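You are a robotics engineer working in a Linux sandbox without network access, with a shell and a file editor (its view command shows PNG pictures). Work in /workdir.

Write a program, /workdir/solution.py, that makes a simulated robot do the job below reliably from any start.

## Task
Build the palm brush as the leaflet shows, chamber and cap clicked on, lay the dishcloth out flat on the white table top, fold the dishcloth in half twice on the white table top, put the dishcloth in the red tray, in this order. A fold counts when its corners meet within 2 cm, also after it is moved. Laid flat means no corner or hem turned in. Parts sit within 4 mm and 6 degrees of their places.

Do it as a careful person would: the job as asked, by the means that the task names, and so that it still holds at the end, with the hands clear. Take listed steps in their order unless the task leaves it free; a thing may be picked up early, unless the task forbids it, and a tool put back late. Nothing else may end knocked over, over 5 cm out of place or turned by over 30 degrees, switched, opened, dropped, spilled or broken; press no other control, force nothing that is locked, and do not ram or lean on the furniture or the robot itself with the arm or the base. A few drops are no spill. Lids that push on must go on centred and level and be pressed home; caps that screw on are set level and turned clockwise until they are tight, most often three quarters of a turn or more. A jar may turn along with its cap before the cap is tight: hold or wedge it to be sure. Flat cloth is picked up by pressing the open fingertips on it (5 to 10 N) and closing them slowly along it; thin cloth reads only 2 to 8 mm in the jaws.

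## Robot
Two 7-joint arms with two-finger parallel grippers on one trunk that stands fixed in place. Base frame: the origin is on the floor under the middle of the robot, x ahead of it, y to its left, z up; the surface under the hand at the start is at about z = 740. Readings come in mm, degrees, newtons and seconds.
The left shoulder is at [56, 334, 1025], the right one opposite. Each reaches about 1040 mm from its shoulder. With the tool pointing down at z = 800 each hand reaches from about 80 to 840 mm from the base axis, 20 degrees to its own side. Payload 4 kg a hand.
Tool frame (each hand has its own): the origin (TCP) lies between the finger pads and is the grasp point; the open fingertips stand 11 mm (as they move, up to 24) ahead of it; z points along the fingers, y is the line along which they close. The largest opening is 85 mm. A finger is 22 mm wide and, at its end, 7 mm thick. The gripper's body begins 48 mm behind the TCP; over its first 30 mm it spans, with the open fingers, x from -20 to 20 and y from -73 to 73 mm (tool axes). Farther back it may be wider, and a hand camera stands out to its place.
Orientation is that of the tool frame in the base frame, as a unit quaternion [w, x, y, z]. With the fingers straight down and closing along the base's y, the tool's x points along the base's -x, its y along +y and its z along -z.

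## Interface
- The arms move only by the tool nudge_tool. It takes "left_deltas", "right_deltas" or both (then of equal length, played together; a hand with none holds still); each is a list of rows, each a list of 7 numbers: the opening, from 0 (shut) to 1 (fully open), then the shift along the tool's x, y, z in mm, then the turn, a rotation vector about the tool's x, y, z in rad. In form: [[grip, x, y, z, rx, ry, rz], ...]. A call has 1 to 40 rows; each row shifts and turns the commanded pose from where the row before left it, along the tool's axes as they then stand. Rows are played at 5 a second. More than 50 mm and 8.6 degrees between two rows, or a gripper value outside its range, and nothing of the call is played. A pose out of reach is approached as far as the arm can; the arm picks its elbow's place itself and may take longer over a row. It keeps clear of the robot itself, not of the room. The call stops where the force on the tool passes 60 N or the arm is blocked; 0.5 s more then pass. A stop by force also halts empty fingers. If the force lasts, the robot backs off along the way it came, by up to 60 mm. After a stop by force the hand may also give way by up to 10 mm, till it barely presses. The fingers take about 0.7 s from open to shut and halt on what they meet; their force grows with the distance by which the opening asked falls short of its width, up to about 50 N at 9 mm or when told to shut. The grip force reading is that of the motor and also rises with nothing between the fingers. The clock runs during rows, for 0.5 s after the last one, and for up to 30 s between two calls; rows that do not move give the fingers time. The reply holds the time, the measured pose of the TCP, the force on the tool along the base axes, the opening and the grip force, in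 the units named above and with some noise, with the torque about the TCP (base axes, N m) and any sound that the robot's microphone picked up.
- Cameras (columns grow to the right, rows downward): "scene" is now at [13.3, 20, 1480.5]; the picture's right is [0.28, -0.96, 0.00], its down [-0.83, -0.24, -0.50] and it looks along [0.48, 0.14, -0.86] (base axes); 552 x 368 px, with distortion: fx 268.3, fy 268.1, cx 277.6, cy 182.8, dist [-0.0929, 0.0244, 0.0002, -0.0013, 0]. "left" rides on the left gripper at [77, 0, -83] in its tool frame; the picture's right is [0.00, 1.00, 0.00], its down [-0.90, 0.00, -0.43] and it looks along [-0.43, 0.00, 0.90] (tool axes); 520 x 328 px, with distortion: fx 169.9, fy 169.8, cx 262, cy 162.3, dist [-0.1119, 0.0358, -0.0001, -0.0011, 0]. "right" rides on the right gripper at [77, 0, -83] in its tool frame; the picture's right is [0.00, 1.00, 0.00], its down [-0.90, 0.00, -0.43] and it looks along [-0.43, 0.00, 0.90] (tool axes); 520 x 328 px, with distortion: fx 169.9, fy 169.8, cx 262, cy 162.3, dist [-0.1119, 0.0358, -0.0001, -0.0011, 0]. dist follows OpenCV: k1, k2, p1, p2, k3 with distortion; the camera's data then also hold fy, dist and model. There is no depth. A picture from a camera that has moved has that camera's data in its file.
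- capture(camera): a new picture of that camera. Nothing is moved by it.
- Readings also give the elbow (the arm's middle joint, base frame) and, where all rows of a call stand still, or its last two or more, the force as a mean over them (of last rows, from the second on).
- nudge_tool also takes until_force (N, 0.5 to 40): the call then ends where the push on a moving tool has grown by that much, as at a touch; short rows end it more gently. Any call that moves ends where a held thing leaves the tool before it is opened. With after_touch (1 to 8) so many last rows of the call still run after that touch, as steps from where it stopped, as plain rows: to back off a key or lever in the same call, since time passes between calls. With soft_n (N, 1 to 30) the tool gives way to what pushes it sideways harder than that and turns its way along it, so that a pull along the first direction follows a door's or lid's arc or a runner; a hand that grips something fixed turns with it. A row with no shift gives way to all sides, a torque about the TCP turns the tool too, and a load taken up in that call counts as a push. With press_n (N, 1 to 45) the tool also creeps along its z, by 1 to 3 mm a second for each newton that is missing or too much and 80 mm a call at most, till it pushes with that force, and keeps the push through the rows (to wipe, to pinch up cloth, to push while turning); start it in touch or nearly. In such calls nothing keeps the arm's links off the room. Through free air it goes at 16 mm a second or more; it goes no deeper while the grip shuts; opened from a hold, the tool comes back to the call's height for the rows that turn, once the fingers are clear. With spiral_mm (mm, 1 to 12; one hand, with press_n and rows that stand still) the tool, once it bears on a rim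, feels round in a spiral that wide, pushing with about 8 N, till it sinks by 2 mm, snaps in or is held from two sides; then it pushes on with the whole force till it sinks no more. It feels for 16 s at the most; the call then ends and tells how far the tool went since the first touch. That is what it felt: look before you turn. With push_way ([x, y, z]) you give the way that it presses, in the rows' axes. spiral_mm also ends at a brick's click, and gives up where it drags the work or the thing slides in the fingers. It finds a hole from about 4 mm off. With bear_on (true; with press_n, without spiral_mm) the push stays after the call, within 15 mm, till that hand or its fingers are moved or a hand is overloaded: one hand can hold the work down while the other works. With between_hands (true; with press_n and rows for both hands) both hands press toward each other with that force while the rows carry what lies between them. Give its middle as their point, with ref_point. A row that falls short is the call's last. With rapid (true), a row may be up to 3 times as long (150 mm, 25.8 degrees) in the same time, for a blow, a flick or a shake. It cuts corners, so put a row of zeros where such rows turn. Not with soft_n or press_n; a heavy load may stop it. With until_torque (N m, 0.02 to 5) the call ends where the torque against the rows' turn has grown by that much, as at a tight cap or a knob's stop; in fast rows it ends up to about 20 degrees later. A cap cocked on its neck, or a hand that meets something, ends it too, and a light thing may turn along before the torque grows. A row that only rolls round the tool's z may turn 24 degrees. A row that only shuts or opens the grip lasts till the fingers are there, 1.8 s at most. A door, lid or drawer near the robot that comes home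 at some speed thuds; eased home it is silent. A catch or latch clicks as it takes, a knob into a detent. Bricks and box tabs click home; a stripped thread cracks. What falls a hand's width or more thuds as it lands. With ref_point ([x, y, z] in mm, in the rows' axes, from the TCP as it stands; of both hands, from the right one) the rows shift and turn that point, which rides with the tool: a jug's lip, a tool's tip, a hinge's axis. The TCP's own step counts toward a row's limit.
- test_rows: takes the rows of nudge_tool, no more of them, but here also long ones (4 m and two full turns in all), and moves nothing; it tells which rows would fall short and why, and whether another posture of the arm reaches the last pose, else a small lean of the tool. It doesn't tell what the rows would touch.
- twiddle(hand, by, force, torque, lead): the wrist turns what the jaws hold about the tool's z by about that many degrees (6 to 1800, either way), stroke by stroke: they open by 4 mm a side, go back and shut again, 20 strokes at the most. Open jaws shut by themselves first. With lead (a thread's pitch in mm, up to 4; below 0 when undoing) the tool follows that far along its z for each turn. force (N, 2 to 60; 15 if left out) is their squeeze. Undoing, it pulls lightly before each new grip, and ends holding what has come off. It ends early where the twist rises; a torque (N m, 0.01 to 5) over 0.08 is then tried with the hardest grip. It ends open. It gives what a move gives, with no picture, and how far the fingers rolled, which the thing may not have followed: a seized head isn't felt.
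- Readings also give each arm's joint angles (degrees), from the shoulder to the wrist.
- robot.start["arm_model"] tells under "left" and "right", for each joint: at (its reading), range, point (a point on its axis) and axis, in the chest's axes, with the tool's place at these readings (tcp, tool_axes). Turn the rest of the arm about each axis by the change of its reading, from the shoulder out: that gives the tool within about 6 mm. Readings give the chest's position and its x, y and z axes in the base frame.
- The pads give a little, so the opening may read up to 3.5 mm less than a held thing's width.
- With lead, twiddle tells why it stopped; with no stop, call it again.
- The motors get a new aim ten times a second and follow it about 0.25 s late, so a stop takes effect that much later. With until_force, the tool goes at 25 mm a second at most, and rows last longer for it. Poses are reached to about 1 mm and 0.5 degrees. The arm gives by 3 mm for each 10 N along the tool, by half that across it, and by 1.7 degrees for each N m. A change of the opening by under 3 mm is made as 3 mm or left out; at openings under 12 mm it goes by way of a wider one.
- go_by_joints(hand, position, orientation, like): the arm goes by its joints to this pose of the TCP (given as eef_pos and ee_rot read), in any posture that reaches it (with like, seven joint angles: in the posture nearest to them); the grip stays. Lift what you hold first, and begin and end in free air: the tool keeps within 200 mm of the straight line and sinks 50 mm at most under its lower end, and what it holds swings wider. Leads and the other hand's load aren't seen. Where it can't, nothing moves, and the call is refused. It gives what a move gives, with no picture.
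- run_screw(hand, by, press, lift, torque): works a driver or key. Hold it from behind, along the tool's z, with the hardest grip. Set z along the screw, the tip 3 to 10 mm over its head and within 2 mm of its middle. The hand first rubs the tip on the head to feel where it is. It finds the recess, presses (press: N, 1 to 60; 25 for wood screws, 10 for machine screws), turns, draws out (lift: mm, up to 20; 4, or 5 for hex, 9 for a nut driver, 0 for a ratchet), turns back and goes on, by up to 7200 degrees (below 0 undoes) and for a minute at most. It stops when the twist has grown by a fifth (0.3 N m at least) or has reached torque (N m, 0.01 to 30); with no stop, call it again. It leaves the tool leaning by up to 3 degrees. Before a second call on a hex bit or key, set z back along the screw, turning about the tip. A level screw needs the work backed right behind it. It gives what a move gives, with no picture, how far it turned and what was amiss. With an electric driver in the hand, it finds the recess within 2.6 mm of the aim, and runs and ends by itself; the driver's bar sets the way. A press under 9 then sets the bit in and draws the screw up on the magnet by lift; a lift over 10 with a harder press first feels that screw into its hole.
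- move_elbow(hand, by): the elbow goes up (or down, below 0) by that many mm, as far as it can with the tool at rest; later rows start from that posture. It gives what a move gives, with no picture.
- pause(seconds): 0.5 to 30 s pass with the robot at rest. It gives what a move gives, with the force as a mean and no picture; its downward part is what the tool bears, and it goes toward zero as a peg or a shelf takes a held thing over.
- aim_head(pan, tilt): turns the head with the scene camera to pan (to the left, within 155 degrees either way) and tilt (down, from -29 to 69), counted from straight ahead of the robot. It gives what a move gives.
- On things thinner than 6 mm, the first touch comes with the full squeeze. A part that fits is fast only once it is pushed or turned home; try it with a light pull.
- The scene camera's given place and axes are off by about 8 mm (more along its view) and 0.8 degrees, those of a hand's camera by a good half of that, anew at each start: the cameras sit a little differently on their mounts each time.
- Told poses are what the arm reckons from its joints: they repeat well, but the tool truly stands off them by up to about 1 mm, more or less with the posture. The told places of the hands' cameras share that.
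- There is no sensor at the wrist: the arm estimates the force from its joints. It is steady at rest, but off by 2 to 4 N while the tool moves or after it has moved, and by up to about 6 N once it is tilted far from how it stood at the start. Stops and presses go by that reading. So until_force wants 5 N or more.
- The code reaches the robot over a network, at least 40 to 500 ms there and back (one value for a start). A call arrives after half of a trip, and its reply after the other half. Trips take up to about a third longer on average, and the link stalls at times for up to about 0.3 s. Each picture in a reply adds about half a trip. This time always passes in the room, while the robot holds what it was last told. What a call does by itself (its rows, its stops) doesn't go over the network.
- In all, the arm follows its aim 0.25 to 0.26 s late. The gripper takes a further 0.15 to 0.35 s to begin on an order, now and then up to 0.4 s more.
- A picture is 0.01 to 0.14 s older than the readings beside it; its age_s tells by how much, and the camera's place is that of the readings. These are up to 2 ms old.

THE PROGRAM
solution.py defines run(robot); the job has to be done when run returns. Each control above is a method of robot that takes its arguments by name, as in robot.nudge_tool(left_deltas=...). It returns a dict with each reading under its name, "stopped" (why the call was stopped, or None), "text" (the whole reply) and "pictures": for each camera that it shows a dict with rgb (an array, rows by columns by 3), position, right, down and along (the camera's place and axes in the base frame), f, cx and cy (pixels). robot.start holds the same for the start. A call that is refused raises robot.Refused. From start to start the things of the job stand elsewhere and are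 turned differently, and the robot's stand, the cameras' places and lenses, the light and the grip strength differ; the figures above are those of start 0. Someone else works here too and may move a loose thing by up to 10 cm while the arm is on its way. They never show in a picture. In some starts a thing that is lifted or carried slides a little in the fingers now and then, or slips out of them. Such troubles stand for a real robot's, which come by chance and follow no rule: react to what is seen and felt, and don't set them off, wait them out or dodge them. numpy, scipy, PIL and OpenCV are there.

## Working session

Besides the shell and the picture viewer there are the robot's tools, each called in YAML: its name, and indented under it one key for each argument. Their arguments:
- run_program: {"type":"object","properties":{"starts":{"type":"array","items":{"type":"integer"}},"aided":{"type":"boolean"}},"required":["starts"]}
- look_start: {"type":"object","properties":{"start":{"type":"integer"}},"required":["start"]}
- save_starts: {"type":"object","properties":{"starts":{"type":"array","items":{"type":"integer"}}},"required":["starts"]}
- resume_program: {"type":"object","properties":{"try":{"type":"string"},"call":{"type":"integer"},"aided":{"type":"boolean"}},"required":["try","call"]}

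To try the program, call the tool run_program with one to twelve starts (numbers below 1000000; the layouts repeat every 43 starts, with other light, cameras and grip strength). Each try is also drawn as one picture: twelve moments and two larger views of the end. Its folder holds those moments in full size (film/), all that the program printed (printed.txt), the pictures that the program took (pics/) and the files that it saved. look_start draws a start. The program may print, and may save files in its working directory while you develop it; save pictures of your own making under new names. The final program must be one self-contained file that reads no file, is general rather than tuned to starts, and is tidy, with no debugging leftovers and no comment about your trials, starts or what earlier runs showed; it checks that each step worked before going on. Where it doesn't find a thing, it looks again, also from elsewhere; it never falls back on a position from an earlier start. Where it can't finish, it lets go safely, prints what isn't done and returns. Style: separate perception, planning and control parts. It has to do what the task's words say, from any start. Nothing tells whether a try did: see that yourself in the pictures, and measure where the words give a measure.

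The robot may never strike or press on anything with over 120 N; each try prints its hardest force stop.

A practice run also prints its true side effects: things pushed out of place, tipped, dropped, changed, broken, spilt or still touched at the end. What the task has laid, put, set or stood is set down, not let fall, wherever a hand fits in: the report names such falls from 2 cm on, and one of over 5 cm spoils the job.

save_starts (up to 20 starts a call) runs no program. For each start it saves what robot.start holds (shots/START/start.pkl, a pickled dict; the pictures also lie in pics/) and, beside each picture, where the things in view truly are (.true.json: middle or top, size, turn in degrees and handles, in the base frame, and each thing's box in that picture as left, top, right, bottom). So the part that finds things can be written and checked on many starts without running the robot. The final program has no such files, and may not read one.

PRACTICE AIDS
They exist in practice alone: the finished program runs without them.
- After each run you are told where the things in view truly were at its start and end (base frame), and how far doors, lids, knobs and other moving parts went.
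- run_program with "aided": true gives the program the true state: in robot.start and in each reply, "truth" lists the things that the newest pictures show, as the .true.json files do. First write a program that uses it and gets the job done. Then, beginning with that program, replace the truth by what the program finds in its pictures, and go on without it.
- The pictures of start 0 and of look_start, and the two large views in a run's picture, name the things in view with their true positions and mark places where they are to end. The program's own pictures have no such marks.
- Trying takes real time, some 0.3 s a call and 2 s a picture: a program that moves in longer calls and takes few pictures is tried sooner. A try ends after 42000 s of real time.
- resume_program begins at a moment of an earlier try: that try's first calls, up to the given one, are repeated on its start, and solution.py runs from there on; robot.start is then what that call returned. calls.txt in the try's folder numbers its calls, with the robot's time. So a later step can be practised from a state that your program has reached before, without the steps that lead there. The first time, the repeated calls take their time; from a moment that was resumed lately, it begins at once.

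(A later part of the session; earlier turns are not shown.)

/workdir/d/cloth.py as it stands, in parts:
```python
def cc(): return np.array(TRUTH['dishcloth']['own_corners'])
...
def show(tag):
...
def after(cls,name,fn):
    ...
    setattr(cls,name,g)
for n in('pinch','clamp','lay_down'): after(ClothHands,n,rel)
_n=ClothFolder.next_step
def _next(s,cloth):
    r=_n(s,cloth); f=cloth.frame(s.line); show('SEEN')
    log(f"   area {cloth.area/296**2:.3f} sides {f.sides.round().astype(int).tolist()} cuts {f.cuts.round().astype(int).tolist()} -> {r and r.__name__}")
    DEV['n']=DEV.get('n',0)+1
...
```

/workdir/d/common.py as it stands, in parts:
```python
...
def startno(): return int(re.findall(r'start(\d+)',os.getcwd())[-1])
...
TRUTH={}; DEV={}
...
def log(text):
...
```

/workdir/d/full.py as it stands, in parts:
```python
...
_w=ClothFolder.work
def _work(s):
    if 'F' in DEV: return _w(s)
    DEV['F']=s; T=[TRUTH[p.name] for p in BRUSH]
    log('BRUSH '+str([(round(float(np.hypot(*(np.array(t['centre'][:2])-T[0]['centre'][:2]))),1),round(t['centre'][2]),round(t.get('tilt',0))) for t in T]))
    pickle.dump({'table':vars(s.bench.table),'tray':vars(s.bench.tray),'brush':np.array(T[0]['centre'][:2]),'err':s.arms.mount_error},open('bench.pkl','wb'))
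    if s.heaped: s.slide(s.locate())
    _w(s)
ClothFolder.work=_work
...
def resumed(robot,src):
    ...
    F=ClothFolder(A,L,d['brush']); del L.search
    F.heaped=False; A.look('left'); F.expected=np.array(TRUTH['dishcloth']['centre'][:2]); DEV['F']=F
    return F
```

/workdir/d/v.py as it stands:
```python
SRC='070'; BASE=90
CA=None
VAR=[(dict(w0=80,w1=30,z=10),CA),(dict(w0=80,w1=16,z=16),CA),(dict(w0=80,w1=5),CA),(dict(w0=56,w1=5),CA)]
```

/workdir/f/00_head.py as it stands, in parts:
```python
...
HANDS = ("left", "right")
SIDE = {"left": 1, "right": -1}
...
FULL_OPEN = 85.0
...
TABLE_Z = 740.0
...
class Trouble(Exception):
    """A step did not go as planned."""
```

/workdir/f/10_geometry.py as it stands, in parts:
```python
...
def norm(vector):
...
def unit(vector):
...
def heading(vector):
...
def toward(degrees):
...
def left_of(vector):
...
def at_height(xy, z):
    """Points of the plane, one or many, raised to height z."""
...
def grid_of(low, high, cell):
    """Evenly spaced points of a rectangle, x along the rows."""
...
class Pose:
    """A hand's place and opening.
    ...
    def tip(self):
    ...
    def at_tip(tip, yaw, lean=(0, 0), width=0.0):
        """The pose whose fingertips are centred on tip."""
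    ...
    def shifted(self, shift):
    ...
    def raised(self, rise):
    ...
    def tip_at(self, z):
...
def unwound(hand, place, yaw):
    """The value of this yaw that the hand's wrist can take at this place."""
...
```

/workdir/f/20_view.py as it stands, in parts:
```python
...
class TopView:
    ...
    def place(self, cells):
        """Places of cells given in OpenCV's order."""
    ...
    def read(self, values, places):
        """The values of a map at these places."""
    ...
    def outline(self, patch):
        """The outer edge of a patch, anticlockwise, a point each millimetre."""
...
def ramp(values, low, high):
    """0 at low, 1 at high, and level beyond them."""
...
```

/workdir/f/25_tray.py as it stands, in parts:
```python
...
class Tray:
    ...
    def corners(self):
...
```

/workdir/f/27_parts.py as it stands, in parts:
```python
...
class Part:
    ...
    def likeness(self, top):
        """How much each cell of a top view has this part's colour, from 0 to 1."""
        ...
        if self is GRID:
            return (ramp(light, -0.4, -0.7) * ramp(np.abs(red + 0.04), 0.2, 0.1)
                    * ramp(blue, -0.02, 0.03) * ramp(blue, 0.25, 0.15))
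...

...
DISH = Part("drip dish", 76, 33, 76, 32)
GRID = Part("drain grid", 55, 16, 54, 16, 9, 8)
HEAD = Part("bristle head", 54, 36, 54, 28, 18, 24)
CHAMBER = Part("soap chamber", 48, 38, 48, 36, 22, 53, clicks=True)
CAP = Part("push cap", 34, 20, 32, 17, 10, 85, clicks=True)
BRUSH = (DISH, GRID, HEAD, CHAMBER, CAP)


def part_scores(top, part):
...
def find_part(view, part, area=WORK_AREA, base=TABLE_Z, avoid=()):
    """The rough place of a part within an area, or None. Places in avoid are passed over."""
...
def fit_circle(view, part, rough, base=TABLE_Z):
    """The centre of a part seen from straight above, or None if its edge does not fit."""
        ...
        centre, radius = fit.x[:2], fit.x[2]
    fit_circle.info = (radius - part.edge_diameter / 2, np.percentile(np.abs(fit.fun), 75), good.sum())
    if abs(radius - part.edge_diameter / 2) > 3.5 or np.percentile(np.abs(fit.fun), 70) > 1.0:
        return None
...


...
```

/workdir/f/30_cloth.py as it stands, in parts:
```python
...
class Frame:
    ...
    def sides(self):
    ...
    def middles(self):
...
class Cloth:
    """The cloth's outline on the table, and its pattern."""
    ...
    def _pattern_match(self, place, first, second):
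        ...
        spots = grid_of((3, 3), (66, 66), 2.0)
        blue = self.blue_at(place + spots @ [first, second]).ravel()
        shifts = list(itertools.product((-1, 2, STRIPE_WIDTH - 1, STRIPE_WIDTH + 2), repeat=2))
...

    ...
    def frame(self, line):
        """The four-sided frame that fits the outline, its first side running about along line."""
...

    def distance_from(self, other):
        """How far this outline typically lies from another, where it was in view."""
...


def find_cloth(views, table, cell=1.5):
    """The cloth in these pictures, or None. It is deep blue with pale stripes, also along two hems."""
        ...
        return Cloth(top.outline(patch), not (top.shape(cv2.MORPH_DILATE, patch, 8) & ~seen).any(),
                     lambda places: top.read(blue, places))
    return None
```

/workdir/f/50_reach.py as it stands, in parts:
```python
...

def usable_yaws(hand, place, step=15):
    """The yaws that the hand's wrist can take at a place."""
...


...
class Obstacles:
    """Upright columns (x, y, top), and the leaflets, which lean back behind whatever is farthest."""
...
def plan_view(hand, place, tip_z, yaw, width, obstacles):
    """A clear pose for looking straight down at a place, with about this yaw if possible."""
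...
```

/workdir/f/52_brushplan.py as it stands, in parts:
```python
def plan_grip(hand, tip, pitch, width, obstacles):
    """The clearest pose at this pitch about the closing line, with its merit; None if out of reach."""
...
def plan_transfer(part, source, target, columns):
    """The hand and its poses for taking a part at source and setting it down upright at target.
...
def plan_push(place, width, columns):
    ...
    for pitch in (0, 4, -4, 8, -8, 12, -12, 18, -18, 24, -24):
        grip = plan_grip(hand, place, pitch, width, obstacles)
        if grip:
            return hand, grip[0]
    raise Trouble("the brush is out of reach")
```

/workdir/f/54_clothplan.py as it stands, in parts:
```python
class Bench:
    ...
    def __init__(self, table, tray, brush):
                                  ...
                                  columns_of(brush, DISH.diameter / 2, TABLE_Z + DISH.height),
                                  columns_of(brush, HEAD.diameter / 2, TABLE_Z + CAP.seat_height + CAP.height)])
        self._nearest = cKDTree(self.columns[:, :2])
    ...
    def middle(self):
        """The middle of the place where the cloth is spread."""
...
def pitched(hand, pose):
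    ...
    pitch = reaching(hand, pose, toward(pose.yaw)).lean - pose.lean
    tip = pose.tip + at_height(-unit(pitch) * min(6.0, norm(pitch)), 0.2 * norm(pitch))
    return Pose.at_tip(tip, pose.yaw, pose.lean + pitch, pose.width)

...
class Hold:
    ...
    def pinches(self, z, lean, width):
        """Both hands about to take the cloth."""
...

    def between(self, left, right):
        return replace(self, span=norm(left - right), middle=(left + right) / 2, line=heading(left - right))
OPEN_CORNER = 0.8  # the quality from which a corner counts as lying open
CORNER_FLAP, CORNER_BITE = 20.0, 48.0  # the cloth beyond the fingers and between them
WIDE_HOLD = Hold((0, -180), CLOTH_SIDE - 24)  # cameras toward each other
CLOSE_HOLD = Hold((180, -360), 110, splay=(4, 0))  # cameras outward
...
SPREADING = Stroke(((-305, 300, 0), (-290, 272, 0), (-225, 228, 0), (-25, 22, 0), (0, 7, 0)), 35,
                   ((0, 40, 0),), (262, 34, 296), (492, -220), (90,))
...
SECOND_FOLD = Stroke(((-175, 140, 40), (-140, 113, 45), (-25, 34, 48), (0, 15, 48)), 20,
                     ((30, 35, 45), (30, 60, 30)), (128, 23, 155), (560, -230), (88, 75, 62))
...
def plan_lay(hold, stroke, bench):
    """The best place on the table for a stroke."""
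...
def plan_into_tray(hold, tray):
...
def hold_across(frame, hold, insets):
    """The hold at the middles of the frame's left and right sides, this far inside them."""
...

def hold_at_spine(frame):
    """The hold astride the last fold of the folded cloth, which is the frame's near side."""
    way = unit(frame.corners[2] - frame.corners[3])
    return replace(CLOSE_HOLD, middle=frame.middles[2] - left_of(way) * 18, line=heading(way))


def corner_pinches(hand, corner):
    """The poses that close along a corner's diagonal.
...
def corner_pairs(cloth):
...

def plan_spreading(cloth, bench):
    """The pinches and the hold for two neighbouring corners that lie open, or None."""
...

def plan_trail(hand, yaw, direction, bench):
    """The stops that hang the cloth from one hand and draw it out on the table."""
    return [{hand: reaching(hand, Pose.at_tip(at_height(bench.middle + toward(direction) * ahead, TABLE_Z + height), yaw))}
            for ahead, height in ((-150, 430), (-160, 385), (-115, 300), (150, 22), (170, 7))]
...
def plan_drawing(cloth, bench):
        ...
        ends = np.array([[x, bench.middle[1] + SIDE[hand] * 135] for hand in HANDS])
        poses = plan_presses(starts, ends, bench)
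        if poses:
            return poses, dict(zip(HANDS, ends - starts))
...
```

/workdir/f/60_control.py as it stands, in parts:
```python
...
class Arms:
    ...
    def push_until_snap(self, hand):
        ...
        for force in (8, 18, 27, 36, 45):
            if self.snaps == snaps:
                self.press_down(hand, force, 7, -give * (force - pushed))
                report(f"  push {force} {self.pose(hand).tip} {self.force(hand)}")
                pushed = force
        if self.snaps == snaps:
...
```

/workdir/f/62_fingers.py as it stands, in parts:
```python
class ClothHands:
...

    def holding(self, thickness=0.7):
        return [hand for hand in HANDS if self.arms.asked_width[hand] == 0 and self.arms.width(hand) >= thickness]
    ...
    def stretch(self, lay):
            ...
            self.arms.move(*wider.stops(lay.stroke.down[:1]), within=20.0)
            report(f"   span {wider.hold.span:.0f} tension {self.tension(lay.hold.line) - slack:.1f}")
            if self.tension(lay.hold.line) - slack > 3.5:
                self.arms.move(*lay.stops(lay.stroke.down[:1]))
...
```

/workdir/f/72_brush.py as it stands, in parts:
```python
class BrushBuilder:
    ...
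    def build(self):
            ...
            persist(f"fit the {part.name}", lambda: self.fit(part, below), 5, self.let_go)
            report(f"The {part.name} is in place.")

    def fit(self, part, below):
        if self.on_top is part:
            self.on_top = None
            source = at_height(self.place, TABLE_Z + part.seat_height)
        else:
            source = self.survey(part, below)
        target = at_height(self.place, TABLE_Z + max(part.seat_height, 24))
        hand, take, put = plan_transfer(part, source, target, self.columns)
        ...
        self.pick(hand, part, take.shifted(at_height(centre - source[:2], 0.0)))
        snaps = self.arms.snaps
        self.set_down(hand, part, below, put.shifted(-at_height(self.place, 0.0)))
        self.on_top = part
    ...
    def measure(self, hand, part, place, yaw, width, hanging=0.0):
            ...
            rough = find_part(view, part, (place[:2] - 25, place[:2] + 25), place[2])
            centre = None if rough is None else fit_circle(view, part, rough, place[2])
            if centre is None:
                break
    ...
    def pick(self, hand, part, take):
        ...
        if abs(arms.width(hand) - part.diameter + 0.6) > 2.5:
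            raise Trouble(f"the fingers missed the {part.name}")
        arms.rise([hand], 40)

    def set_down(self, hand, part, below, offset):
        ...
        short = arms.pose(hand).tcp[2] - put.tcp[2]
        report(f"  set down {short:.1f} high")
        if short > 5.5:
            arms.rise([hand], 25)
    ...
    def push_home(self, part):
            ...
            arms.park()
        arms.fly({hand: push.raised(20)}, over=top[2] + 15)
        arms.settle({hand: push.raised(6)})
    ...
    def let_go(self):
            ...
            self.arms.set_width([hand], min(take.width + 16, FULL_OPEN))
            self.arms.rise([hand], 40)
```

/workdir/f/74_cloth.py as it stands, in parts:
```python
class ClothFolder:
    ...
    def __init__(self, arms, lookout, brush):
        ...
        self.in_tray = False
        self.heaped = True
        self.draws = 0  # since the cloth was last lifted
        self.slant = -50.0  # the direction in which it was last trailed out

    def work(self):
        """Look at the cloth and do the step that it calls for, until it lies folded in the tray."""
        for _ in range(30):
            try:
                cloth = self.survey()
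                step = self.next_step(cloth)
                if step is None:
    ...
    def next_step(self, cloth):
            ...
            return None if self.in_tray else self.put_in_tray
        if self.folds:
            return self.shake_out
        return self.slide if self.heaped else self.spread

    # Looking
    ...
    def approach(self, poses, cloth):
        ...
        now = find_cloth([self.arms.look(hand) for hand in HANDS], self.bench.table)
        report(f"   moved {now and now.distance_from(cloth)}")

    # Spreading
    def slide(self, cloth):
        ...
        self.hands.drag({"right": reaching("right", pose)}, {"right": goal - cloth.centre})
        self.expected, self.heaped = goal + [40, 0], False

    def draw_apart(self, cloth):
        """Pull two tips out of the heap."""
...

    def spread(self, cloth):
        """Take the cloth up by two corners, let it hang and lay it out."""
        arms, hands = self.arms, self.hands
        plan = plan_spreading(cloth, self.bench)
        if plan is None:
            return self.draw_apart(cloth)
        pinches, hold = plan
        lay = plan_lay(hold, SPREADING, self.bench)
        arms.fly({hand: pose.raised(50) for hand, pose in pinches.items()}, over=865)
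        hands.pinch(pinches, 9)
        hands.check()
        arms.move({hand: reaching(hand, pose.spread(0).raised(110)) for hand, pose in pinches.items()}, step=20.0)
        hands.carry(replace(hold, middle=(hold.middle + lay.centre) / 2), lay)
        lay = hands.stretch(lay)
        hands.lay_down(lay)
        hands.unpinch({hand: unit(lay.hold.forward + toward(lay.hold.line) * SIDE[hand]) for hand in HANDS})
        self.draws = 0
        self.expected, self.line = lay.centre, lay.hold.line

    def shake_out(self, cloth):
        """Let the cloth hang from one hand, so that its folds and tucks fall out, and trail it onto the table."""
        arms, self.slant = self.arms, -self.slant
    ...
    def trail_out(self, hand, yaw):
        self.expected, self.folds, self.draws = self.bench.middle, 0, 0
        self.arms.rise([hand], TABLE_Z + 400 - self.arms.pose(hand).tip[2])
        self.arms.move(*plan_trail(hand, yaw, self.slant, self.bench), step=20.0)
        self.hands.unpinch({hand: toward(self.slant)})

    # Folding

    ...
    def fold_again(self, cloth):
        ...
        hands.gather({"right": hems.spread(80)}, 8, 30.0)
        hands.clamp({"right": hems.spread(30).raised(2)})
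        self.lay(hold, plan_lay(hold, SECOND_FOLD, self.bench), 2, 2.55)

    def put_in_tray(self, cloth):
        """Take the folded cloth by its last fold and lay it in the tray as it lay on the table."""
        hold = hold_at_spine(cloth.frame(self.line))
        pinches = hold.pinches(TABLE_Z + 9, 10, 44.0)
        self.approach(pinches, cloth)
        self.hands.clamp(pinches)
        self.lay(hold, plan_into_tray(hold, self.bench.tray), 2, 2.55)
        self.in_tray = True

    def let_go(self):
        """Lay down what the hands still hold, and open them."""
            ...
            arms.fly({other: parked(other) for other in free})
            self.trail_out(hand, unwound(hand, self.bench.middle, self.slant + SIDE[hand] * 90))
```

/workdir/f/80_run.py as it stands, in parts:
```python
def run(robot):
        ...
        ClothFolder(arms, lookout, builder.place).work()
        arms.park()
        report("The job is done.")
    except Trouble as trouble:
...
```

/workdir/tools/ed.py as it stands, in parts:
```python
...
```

```bash
cd /workdir; python - <<'E'
exec(open('/workdir/tools/ed.py').read())
# ---- brush
sub('f/27_parts.py',"ramp(light, -0.4, -0.7) * ramp(np.abs(red + 0.04), 0.2, 0.1)","ramp(light, -0.33, -0.6) * ramp(np.abs(red + 0.04), 0.2, 0.1)")
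sub('f/27_parts.py',"    fit_circle.info = (radius - part.edge_diameter / 2, np.percentile(np.abs(fit.fun), 75), good.sum())\n","")
sub('f/27_parts.py',"BRUSH = (DISH, GRID, HEAD, CHAMBER, CAP)\n","BRUSH = (DISH, GRID, HEAD, CHAMBER, CAP)\nBRUSH_TOP_Z = TABLE_Z + CAP.seat_height + CAP.height\n")
sub('f/54_clothplan.py',"TABLE_Z + CAP.seat_height + CAP.height)","BRUSH_TOP_Z)")
sub('f/72_brush.py',"""            centre = None if rough is None else fit_circle(view, part, rough, place[2])
""","""            centre = fit_circle(view, part, place[:2] if rough is None else rough, place[2])
""")
sub('f/72_brush.py',"""            report(f"The {part.name} is in place.")
""","""            report(f"The {part.name} is in place.")
        self.check()

    def check(self):
        try:
            persist("check the brush", self.centre, 4, self.let_go)
        except Trouble:
            report("The brush could not be seen to stand in the middle of its dish.")
""")
sub('f/72_brush.py',"""        snaps = self.arms.snaps
""","""        self.arms.rise([hand], 40)
        snaps = self.arms.snaps
""")
sub('f/72_brush.py',"""missed the {part.name}")
        arms.rise([hand], 40)
""","""missed the {part.name}")
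""")
sub('f/72_brush.py',"""        report(f"  set down {short:.1f} high")
""","")
between('f/72_brush.py',"        arms.fly({hand: push.raised(20)}","    def let_go",'''        snaps = arms.snaps
        for aside in (0, 5, -5):
            if arms.snaps == snaps:
                pose = push.shifted(at_height(toward(push.yaw) * aside, 0.0))
                arms.fly({hand: pose.raised(20)}, over=top[2] + 15)
                arms.settle({hand: pose.raised(6)})
                arms.push_until_snap(hand)
                arms.rise([hand], 20)
        return hand

    def centre(self):
        """Pushing can drag the brush sideways in its dish: slide it back to the middle."""
        arms, seat = self.arms, at_height(self.place, TABLE_Z + CHAMBER.seat_height)
        hand, take, _ = plan_transfer(CHAMBER, seat, seat, self.columns)
        if norm(arms.pose(hand).tip - seat) > 220:
            arms.park()
        pose = plan_view(hand, self.place, BRUSH_TOP_Z + 70, take.yaw, FULL_OPEN, Obstacles(self.columns, self.place))
        arms.fly({hand: pose}, BRUSH_TOP_Z + 20)
        view = arms.look(hand)
        brush, dish = (fit_circle(view, part, self.place, TABLE_Z + part.seat_height) for part in (CHAMBER, DISH))
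        if brush is None or dish is None:
            self.place = self.lookout.locate(CAP, TABLE_Z + CAP.seat_height)
            raise Trouble("the brush is not where it was seen")
        self.place = dish
        if norm(dish - brush) > 1.8:
            self.pick(hand, CHAMBER, take.shifted(at_height(brush - seat[:2], 0.0)))
            arms.settle({hand: arms.pose(hand).shifted(at_height(dish - brush, 1.0))})
            self.held = None
            arms.set_width([hand], take.width)
            arms.rise([hand], 50)
            raise Trouble(f"the brush stood {norm(dish - brush):.1f} mm off the middle")

''')
sub('f/52_brushplan.py',"""        grip = plan_grip(hand, place, pitch, width, obstacles)
        if grip:
            return hand, grip[0]
""","""        grip = plan_grip(hand, place, pitch, width, obstacles)
        if grip:
            return hand, grip[0].shifted(tip_edge(grip[0].lean))
""")
sub('f/50_reach.py',"def usable_yaws(",'''def tip_edge(pitch):
    """The shift that puts the lowest ends of pitched fingertips where their middles were."""
    return at_height(-unit(pitch) * min(6.0, 1.5 * norm(pitch)), 0.2 * norm(pitch))


def usable_yaws(''')
sub('f/54_clothplan.py',"""    tip = pose.tip + at_height(-unit(pitch) * min(6.0, norm(pitch)), 0.2 * norm(pitch))
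    return Pose.at_tip(tip, pose.yaw""","""    return Pose.at_tip(pose.tip + tip_edge(pitch), pose.yaw""")
sub('f/60_control.py',"""                report(f"  push {force} {self.pose(hand).tip} {self.force(hand)}")
""","")
sub('f/60_control.py',"""        if self.snaps == snaps:
            self.move({hand: self.pose(hand).raised(-3)}, step=1.0)
""","""        if self.snaps == snaps and not self.reading["stopped"]:
            self.move({hand: self.pose(hand).raised(-3)}, step=1.0)
""")
sub('f/62_fingers.py',"""            report(f"   span {wider.hold.span:.0f} tension {self.tension(lay.hold.line) - slack:.1f}")
""","")
# ---- cloth perception
sub('f/30_cloth.py',"blue = self.blue_at(place + spots @ [first, second]).ravel()","blue = np.nan_to_num(self.blue_at(place + spots @ [first, second])).ravel()")
between('f/30_cloth.py',"    def distance_from","def find_cloth",'''    def likeness(self, other):
        """How well two sights of the cloth agree where both show the table; near 1 if it has not moved."""
        places = grid_of(self.outline.min(axis=0) - 30, self.outline.max(axis=0) + 30, 3.0)
        blues = np.array([cloth.blue_at(places).ravel() for cloth in (self, other)])
        blues = blues[:, np.isfinite(blues).all(axis=0)]
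        return float(np.corrcoef(blues)[0, 1]) if blues.size > 200 else 0.0


''')
sub('f/30_cloth.py',"lambda places: top.read(blue, places))","lambda places: top.read(np.where(seen, blue, np.nan), places))")
# ---- plans
between('f/54_clothplan.py',"def hold_at_spine","def corner_pinches",'''def hold_at_spine(frame):
    """The hold astride the last fold of the folded cloth, which is the frame's near side."""
    way = unit(frame.corners[2] - frame.corners[3])
    return replace(CLOSE_HOLD, middle=frame.middles[2] - left_of(way) * SPINE_BITE, line=heading(way), splay=(6, 3))


''')
sub('f/54_clothplan.py',"WIDE_HOLD = ","SPINE_BITE = 42.0  # how much of the folded cloth the fingers take to carry it\nWIDE_HOLD = ")
between('f/54_clothplan.py',"def plan_spreading","def plan_trail",'''def plans_for_spreading(cloth, bench, clean):
    """Pinches and holds for hanging the cloth, best first; if clean, only by neighbouring corners that lie open."""
    for _, way, (left, right) in corner_pairs(cloth):
        if not clean or (min(left.quality, right.quality) >= OPEN_CORNER and left.even != right.even):
            plan = plan_hanging((left, right), way, bench.middle, bench)
            if plan:
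                yield plan


''')
sub('f/54_clothplan.py',"""def plan_trail(hand, yaw, direction, bench):
    \"\"\"The stops that hang the cloth from one hand and draw it out on the table.\"\"\"
""","""def plan_trail(hand, direction, bench):
    \"\"\"The stops that hang the cloth from one hand and draw it out on the table.\"\"\"
    yaw = unwound(hand, bench.middle, direction + SIDE[hand] * 90)
""")
sub('f/54_clothplan.py',"""        poses = plan_presses(starts, ends, bench)
        if poses:""","""        poses = plan_presses(starts, ends, bench)
        if poses and np.linalg.norm(ends - starts, axis=1).max() > 20:""")
sub('f/62_fingers.py',"    def holding(",'''    def sweep_up(self, hold, width):
        """Pin the cloth with the hind fingers while the others sweep its edge up against them."""
        arms, shift = self.arms, -hold.forward * (width - 5) / 2
        arms.move(hold.astride(width), step=12.0, within=25.0)
        arms.press(HANDS, 8, [width] * 2 + [*np.linspace(width, 5, 12)], {hand: shift for hand in HANDS})
        self.shut(HANDS)

    def holding(''')
sub('f/54_clothplan.py',"    def between(self",'''    def astride(self, width):
        """Both hands with their hind fingers at the hold, on the cloth, and the others lower, on the table."""
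        return replace(self, middle=self.middle + self.forward * width / 2).pinches(TABLE_Z + 12, 6, width)

    def between(self''')
s=open('/workdir/f/74_cloth.py').read()
between('f/74_cloth.py',"        self.heaped = True\n","    def work",'''        self.draws = 0  # since the cloth was last lifted
        self.hangs = 0  # by anything but two open corners

''')
sub('f/74_cloth.py',"""        for _ in range(30):
            try:
                cloth = self.survey()
""","""        persist("slide the dishcloth", lambda: self.slide(self.locate()), 3, self.let_go)
        for _ in range(30):
            try:
                cloth = self.survey()
""")
sub('f/74_cloth.py',"""        if self.folds:
            return self.shake_out
        return self.slide if self.heaped else self.spread
""","""        return self.spread
""")
sub('f/74_cloth.py',"""        report(f"   moved {now and now.distance_from(cloth)}")
""","""        if now is None or cloth.likeness(now) < 0.3:
            raise Trouble("the cloth has been moved")
""")
sub('f/74_cloth.py',"self.expected, self.heaped = goal + [40, 0], False","self.expected = goal + [40, 0]")
between('f/74_cloth.py',"    def draw_apart","        lay = plan_lay(hold, SPREADING",'''    def spread(self, cloth):
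        """Hang the cloth by two open corners. Where it has none, draw some out, or else hang it by what sticks out."""
        self.folds, self.line = 0, 90.0
        for plan in plans_for_spreading(cloth, self.bench, clean=True):
            return self.hang(*plan)
        drawing = plan_drawing(cloth, self.bench) if self.draws < 2 else None
        if drawing:
            return self.draw_apart(cloth, *drawing)
        plans = list(itertools.islice(plans_for_spreading(cloth, self.bench, clean=False), 1 + self.hangs % 3))
        self.hangs += 1
        return self.hang(*plans[-1]) if plans else self.slide(cloth)

    def draw_apart(self, cloth, poses, shifts):
        self.draws += 1
        self.hands.drag(poses, shifts)
        self.expected = cloth.centre + sum(shifts.values()) / 3

    def hang(self, pinches, hold):
        """Take the cloth up with both hands, let it hang and lay it out."""
        arms, hands = self.arms, self.hands
''')
between('f/74_cloth.py',"    def shake_out","    # Folding","")
sub('f/74_cloth.py',"""        hands.clamp({"right": hems.spread(30).raised(2)})
        self.lay(hold, plan_lay(hold, SECOND_FOLD, self.bench), 2, 2.55)
""","""        hands.clamp({"right": hems.spread(30).raised(2)})
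        hands.shut(HANDS)
        self.lay(hold, plan_lay(hold, SECOND_FOLD, self.bench), 2, 1.2)
""")
sub('f/74_cloth.py',"""        pinches = hold.pinches(TABLE_Z + 9, 10, 44.0)
        self.approach(pinches, cloth)
        self.hands.clamp(pinches)
        self.lay(hold, plan_into_tray(hold, self.bench.tray), 2, 2.55)
""","""        self.approach(hold.astride(SPINE_BITE + 8), cloth)
        self.hands.sweep_up(hold, SPINE_BITE + 8)
        self.lay(hold, plan_into_tray(hold, self.bench.tray), 2, 1.2)
""")
sub('f/74_cloth.py',"""            self.trail_out(hand, unwound(hand, self.bench.middle, self.slant + SIDE[hand] * 90))
""","""            self.expected, self.folds, self.draws = self.bench.middle, 0, 0
            arms.rise([hand], TABLE_Z + 400 - arms.pose(hand).tip[2])
            arms.move(*plan_trail(hand, -50, self.bench), step=20.0)
            self.hands.unpinch({hand: toward(-50)})
""")
sub('f/80_run.py',"        arms.park()\n        report(","        builder.check()\n        arms.park()\n        report(")
E
cat f/20_view.py | sed -n '/class TopView/,$p' | grep -A8 "def read"; grep -n "INTO_TRAY =" -A1 f/54_clothplan.py; ls tools src | tr '\n' ' '
```

```text
    def read(self, values, places):
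        """The values of a map at these places."""
        rows, columns = np.moveaxis((places - self.places[0, 0]) / self.cell, -1, 0).astype(np.float32)
        return cv2.remap(values.astype(np.float32), columns, rows, cv2.INTER_LINEAR)

    def ring_mean(self, values, inner, outer):
        """For each cell, the mean of the values from inner to outer mm around it."""
        count = int(outer / self.cell) + 1
        radii = np.linalg.norm(grid_of([-count] * 2, [count + 1] * 2, 1), axis=-1) * self.cell
104:INTO_TRAY = Stroke(((-160, 250, 0), (-155, 165, 0), (-135, 122, 0), (-25, 34, 8), (0, 11, 12)), 28,
105-                   ((12, 30, 12), (16, 60, 5)), (128, 23, 155))
src: base.py exp1.py exp10.py exp11.py exp12.py exp13.py exp14.py exp15.py exp16.py exp17.py exp18.py exp19.py exp2.py exp20.py exp21.py exp22.py exp23.py exp24.py exp25.py exp26.py exp27.py exp28.py exp29.py exp3.py exp30.py exp31.py exp32.py exp33.py exp34.py exp35.py exp36.py exp37.py exp38.py exp39.py exp4.py exp40.py exp5.py exp6.py exp7.py exp8.py exp9.py  tools: close.py ed.py kinds.py lg lib.py m.py montage.py plancheck.py sv.py truth.py 
```

```bash
cd /workdir; python - <<'E'
exec(open('/workdir/tools/ed.py').read())
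sub('f/74_cloth.py','''        """Look at the cloth and do the step that it calls for, until it lies folded in the tray."""
        persist("slide the dishcloth", lambda: self.slide(self.locate()), 3, self.let_go)
''','''        persist("slide the dishcloth", lambda: self.slide(self.locate()), 3, self.let_go)
        self.finish()

    def finish(self):
        """Look at the cloth and do the step that it calls for, until it lies folded in the tray."""
''')
sub('d/full.py',"    if s.heaped: s.slide(s.locate())\n","")
sub('d/full.py',"F.heaped=False; ","")
sub('d/full.py',"    if 'F' in DEV: return _w(s)\n","")
open('/workdir/d/stat.py','w').write('''
def offs(line):
    c=cc(); o=np.argsort(c[:,2]); d=c[o]-c[o[0]]; ax=np.array([-toward(line+90),toward(line)])
    sp=np.linalg.norm(c[:,None]-c,axis=-1).max()
    return f"SPREAD {sp:.0f} "+' '.join(f"c{k}({e[0]:.0f},{e[1]:.0f},z{z-740:.0f})" for k,e,z in zip(o,d[:,:2]@ax.T,c[o,2]))
_gaps=gaps
def gaps():
    g=_gaps()
    return offs(DEV['F'].line) if g.startswith('SPREAD') else g
_lk=Cloth.likeness
def _like(a,b): r=_lk(a,b); DEV['like']=r; return r
Cloth.likeness=_like
_rel=rel
def rel(tag):
    A=DEV['arms']; log(f"  {tag} "+' '.join(f"w{A.width(h)} f{A.squeeze(h):.0f}" for h in HANDS)+f" like {DEV.pop('like',0):.2f}"+DEV.pop('sh',''))
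def shear(tag):
    A=DEV['arms']; c=cc(); m=A.pose('right').tip
    DEV['sh']=DEV.get('sh','')+f" {tag}["+','.join(f"{norm(c[i]-m)-norm(c[o]-m):.0f}" for i,o in DEV['pairs'])+']'
def _fold_again(s,cloth):
    arms,hands=s.arms,s.hands; v=FOLDV[startno()%len(FOLDV)]; c=cc()
    k=int(np.argmin(np.linalg.norm(c[1:]-c[0],axis=1)))+1; a=[0,k]; b=[i for i in range(4) if i not in a]
    DEV['pairs']=[sorted(p,key=lambda i:c[i,2]) for p in sorted((a,b),key=lambda p:-c[p[0],0])]
    hold=hold_across(cloth.frame(s.line),CLOSE_HOLD,(12,v.get('ins',16)))
    spine,hems=hold.pinches(TABLE_Z+8,0,40.0).values(); w0,w1=v.get('w0',80),v.get('w1',30)
    s.approach({"left":spine,"right":hems.spread(w0)},cloth); DEV['sh']=f' {v}'; shear('0')
    hands.pinch({"left":spine},10); arms.rise(["left"],v.get('lift',20)); w=arms.width('left')
    hands.gather({"right":hems.spread(w0)},v.get('f',8),w1); arms.look('right'); shear('g')
    hands.clamp({"right":hems.spread(w1).tip_at(TABLE_Z+v.get('z',10))}); hands.shut(['right']); arms.look('right'); shear('c')
    if w<2.55 and v.get('re'):
        arms.set_width(['left'],30); hands.clamp({'left':spine.spread(30).raised(2)}); DEV['sh']+=f' re{w}'
    hands.shut(HANDS)
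    s.lay(hold,plan_lay(hold,SECOND_FOLD,s.bench),2,1.2)
_fold_again.__name__='fold_again'
if 'FOLDV' in globals(): ClothFolder.fold_again=_fold_again
_ch=ClothHands.carry
def _carry(s,*a): rel('held'); _ch(s,*a)
ClothHands.carry=_carry
_pu=Arms.push_until_snap
def _push(s,h):
    n=s.calls; k=s.snaps; _pu(s,h); log(f"  push calls {s.calls-n} snap {s.snaps-k}")
Arms.push_until_snap=_push
''')
sub('d/cloth.py',"for n in('pinch','clamp','lay_down'): after(ClothHands,n,rel)\n","")
sub('d/cloth.py',"""; show('SEEN')
    log(f"   area {cloth.area/296**2:.3f} sides {f.sides.round().astype(int).tolist()} cuts {f.cuts.round().astype(int).tolist()} -> {r and r.__name__}")""",
"""; t=TRUTH['dishcloth']
    log(f"SEEN {t['lies_open']} top {t['top_z']-740:.0f} {gaps()} | a{cloth.area/296**2:.2f} {f.sides.round().astype(int).tolist()} {f.cuts.round().astype(int).tolist()} {r and r.__name__}".replace(', ',','))""")
open('/workdir/d/v.py','w').write("FOLDV=[dict(f=8),dict(f=13),dict(f=8,re=1),dict(f=13,re=1)]\nDEV['max']=12\n")
E
./mk cloth full v stat; python - <<'E'
exec(open('/workdir/tools/lib.py').read())
n=0;bad=[];sc=[]
for f in G('0[567]*/v0*_scene.pkl'):
    v=load(f); t=v.truth
    if 'drain grid' not in t or t['drain grid']['centre'][2]>750: continue
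    g=np.array(t['drain grid']['centre'][:2]); r=find_part(v,GRID,avoid=[np.array(t['drip dish']['centre'][:2])]); n+=1
    if r is None or norm(r-g)>25: bad.append((f[14:],g,r))
print(n,bad[:6])
E
```

```text
245 []
```

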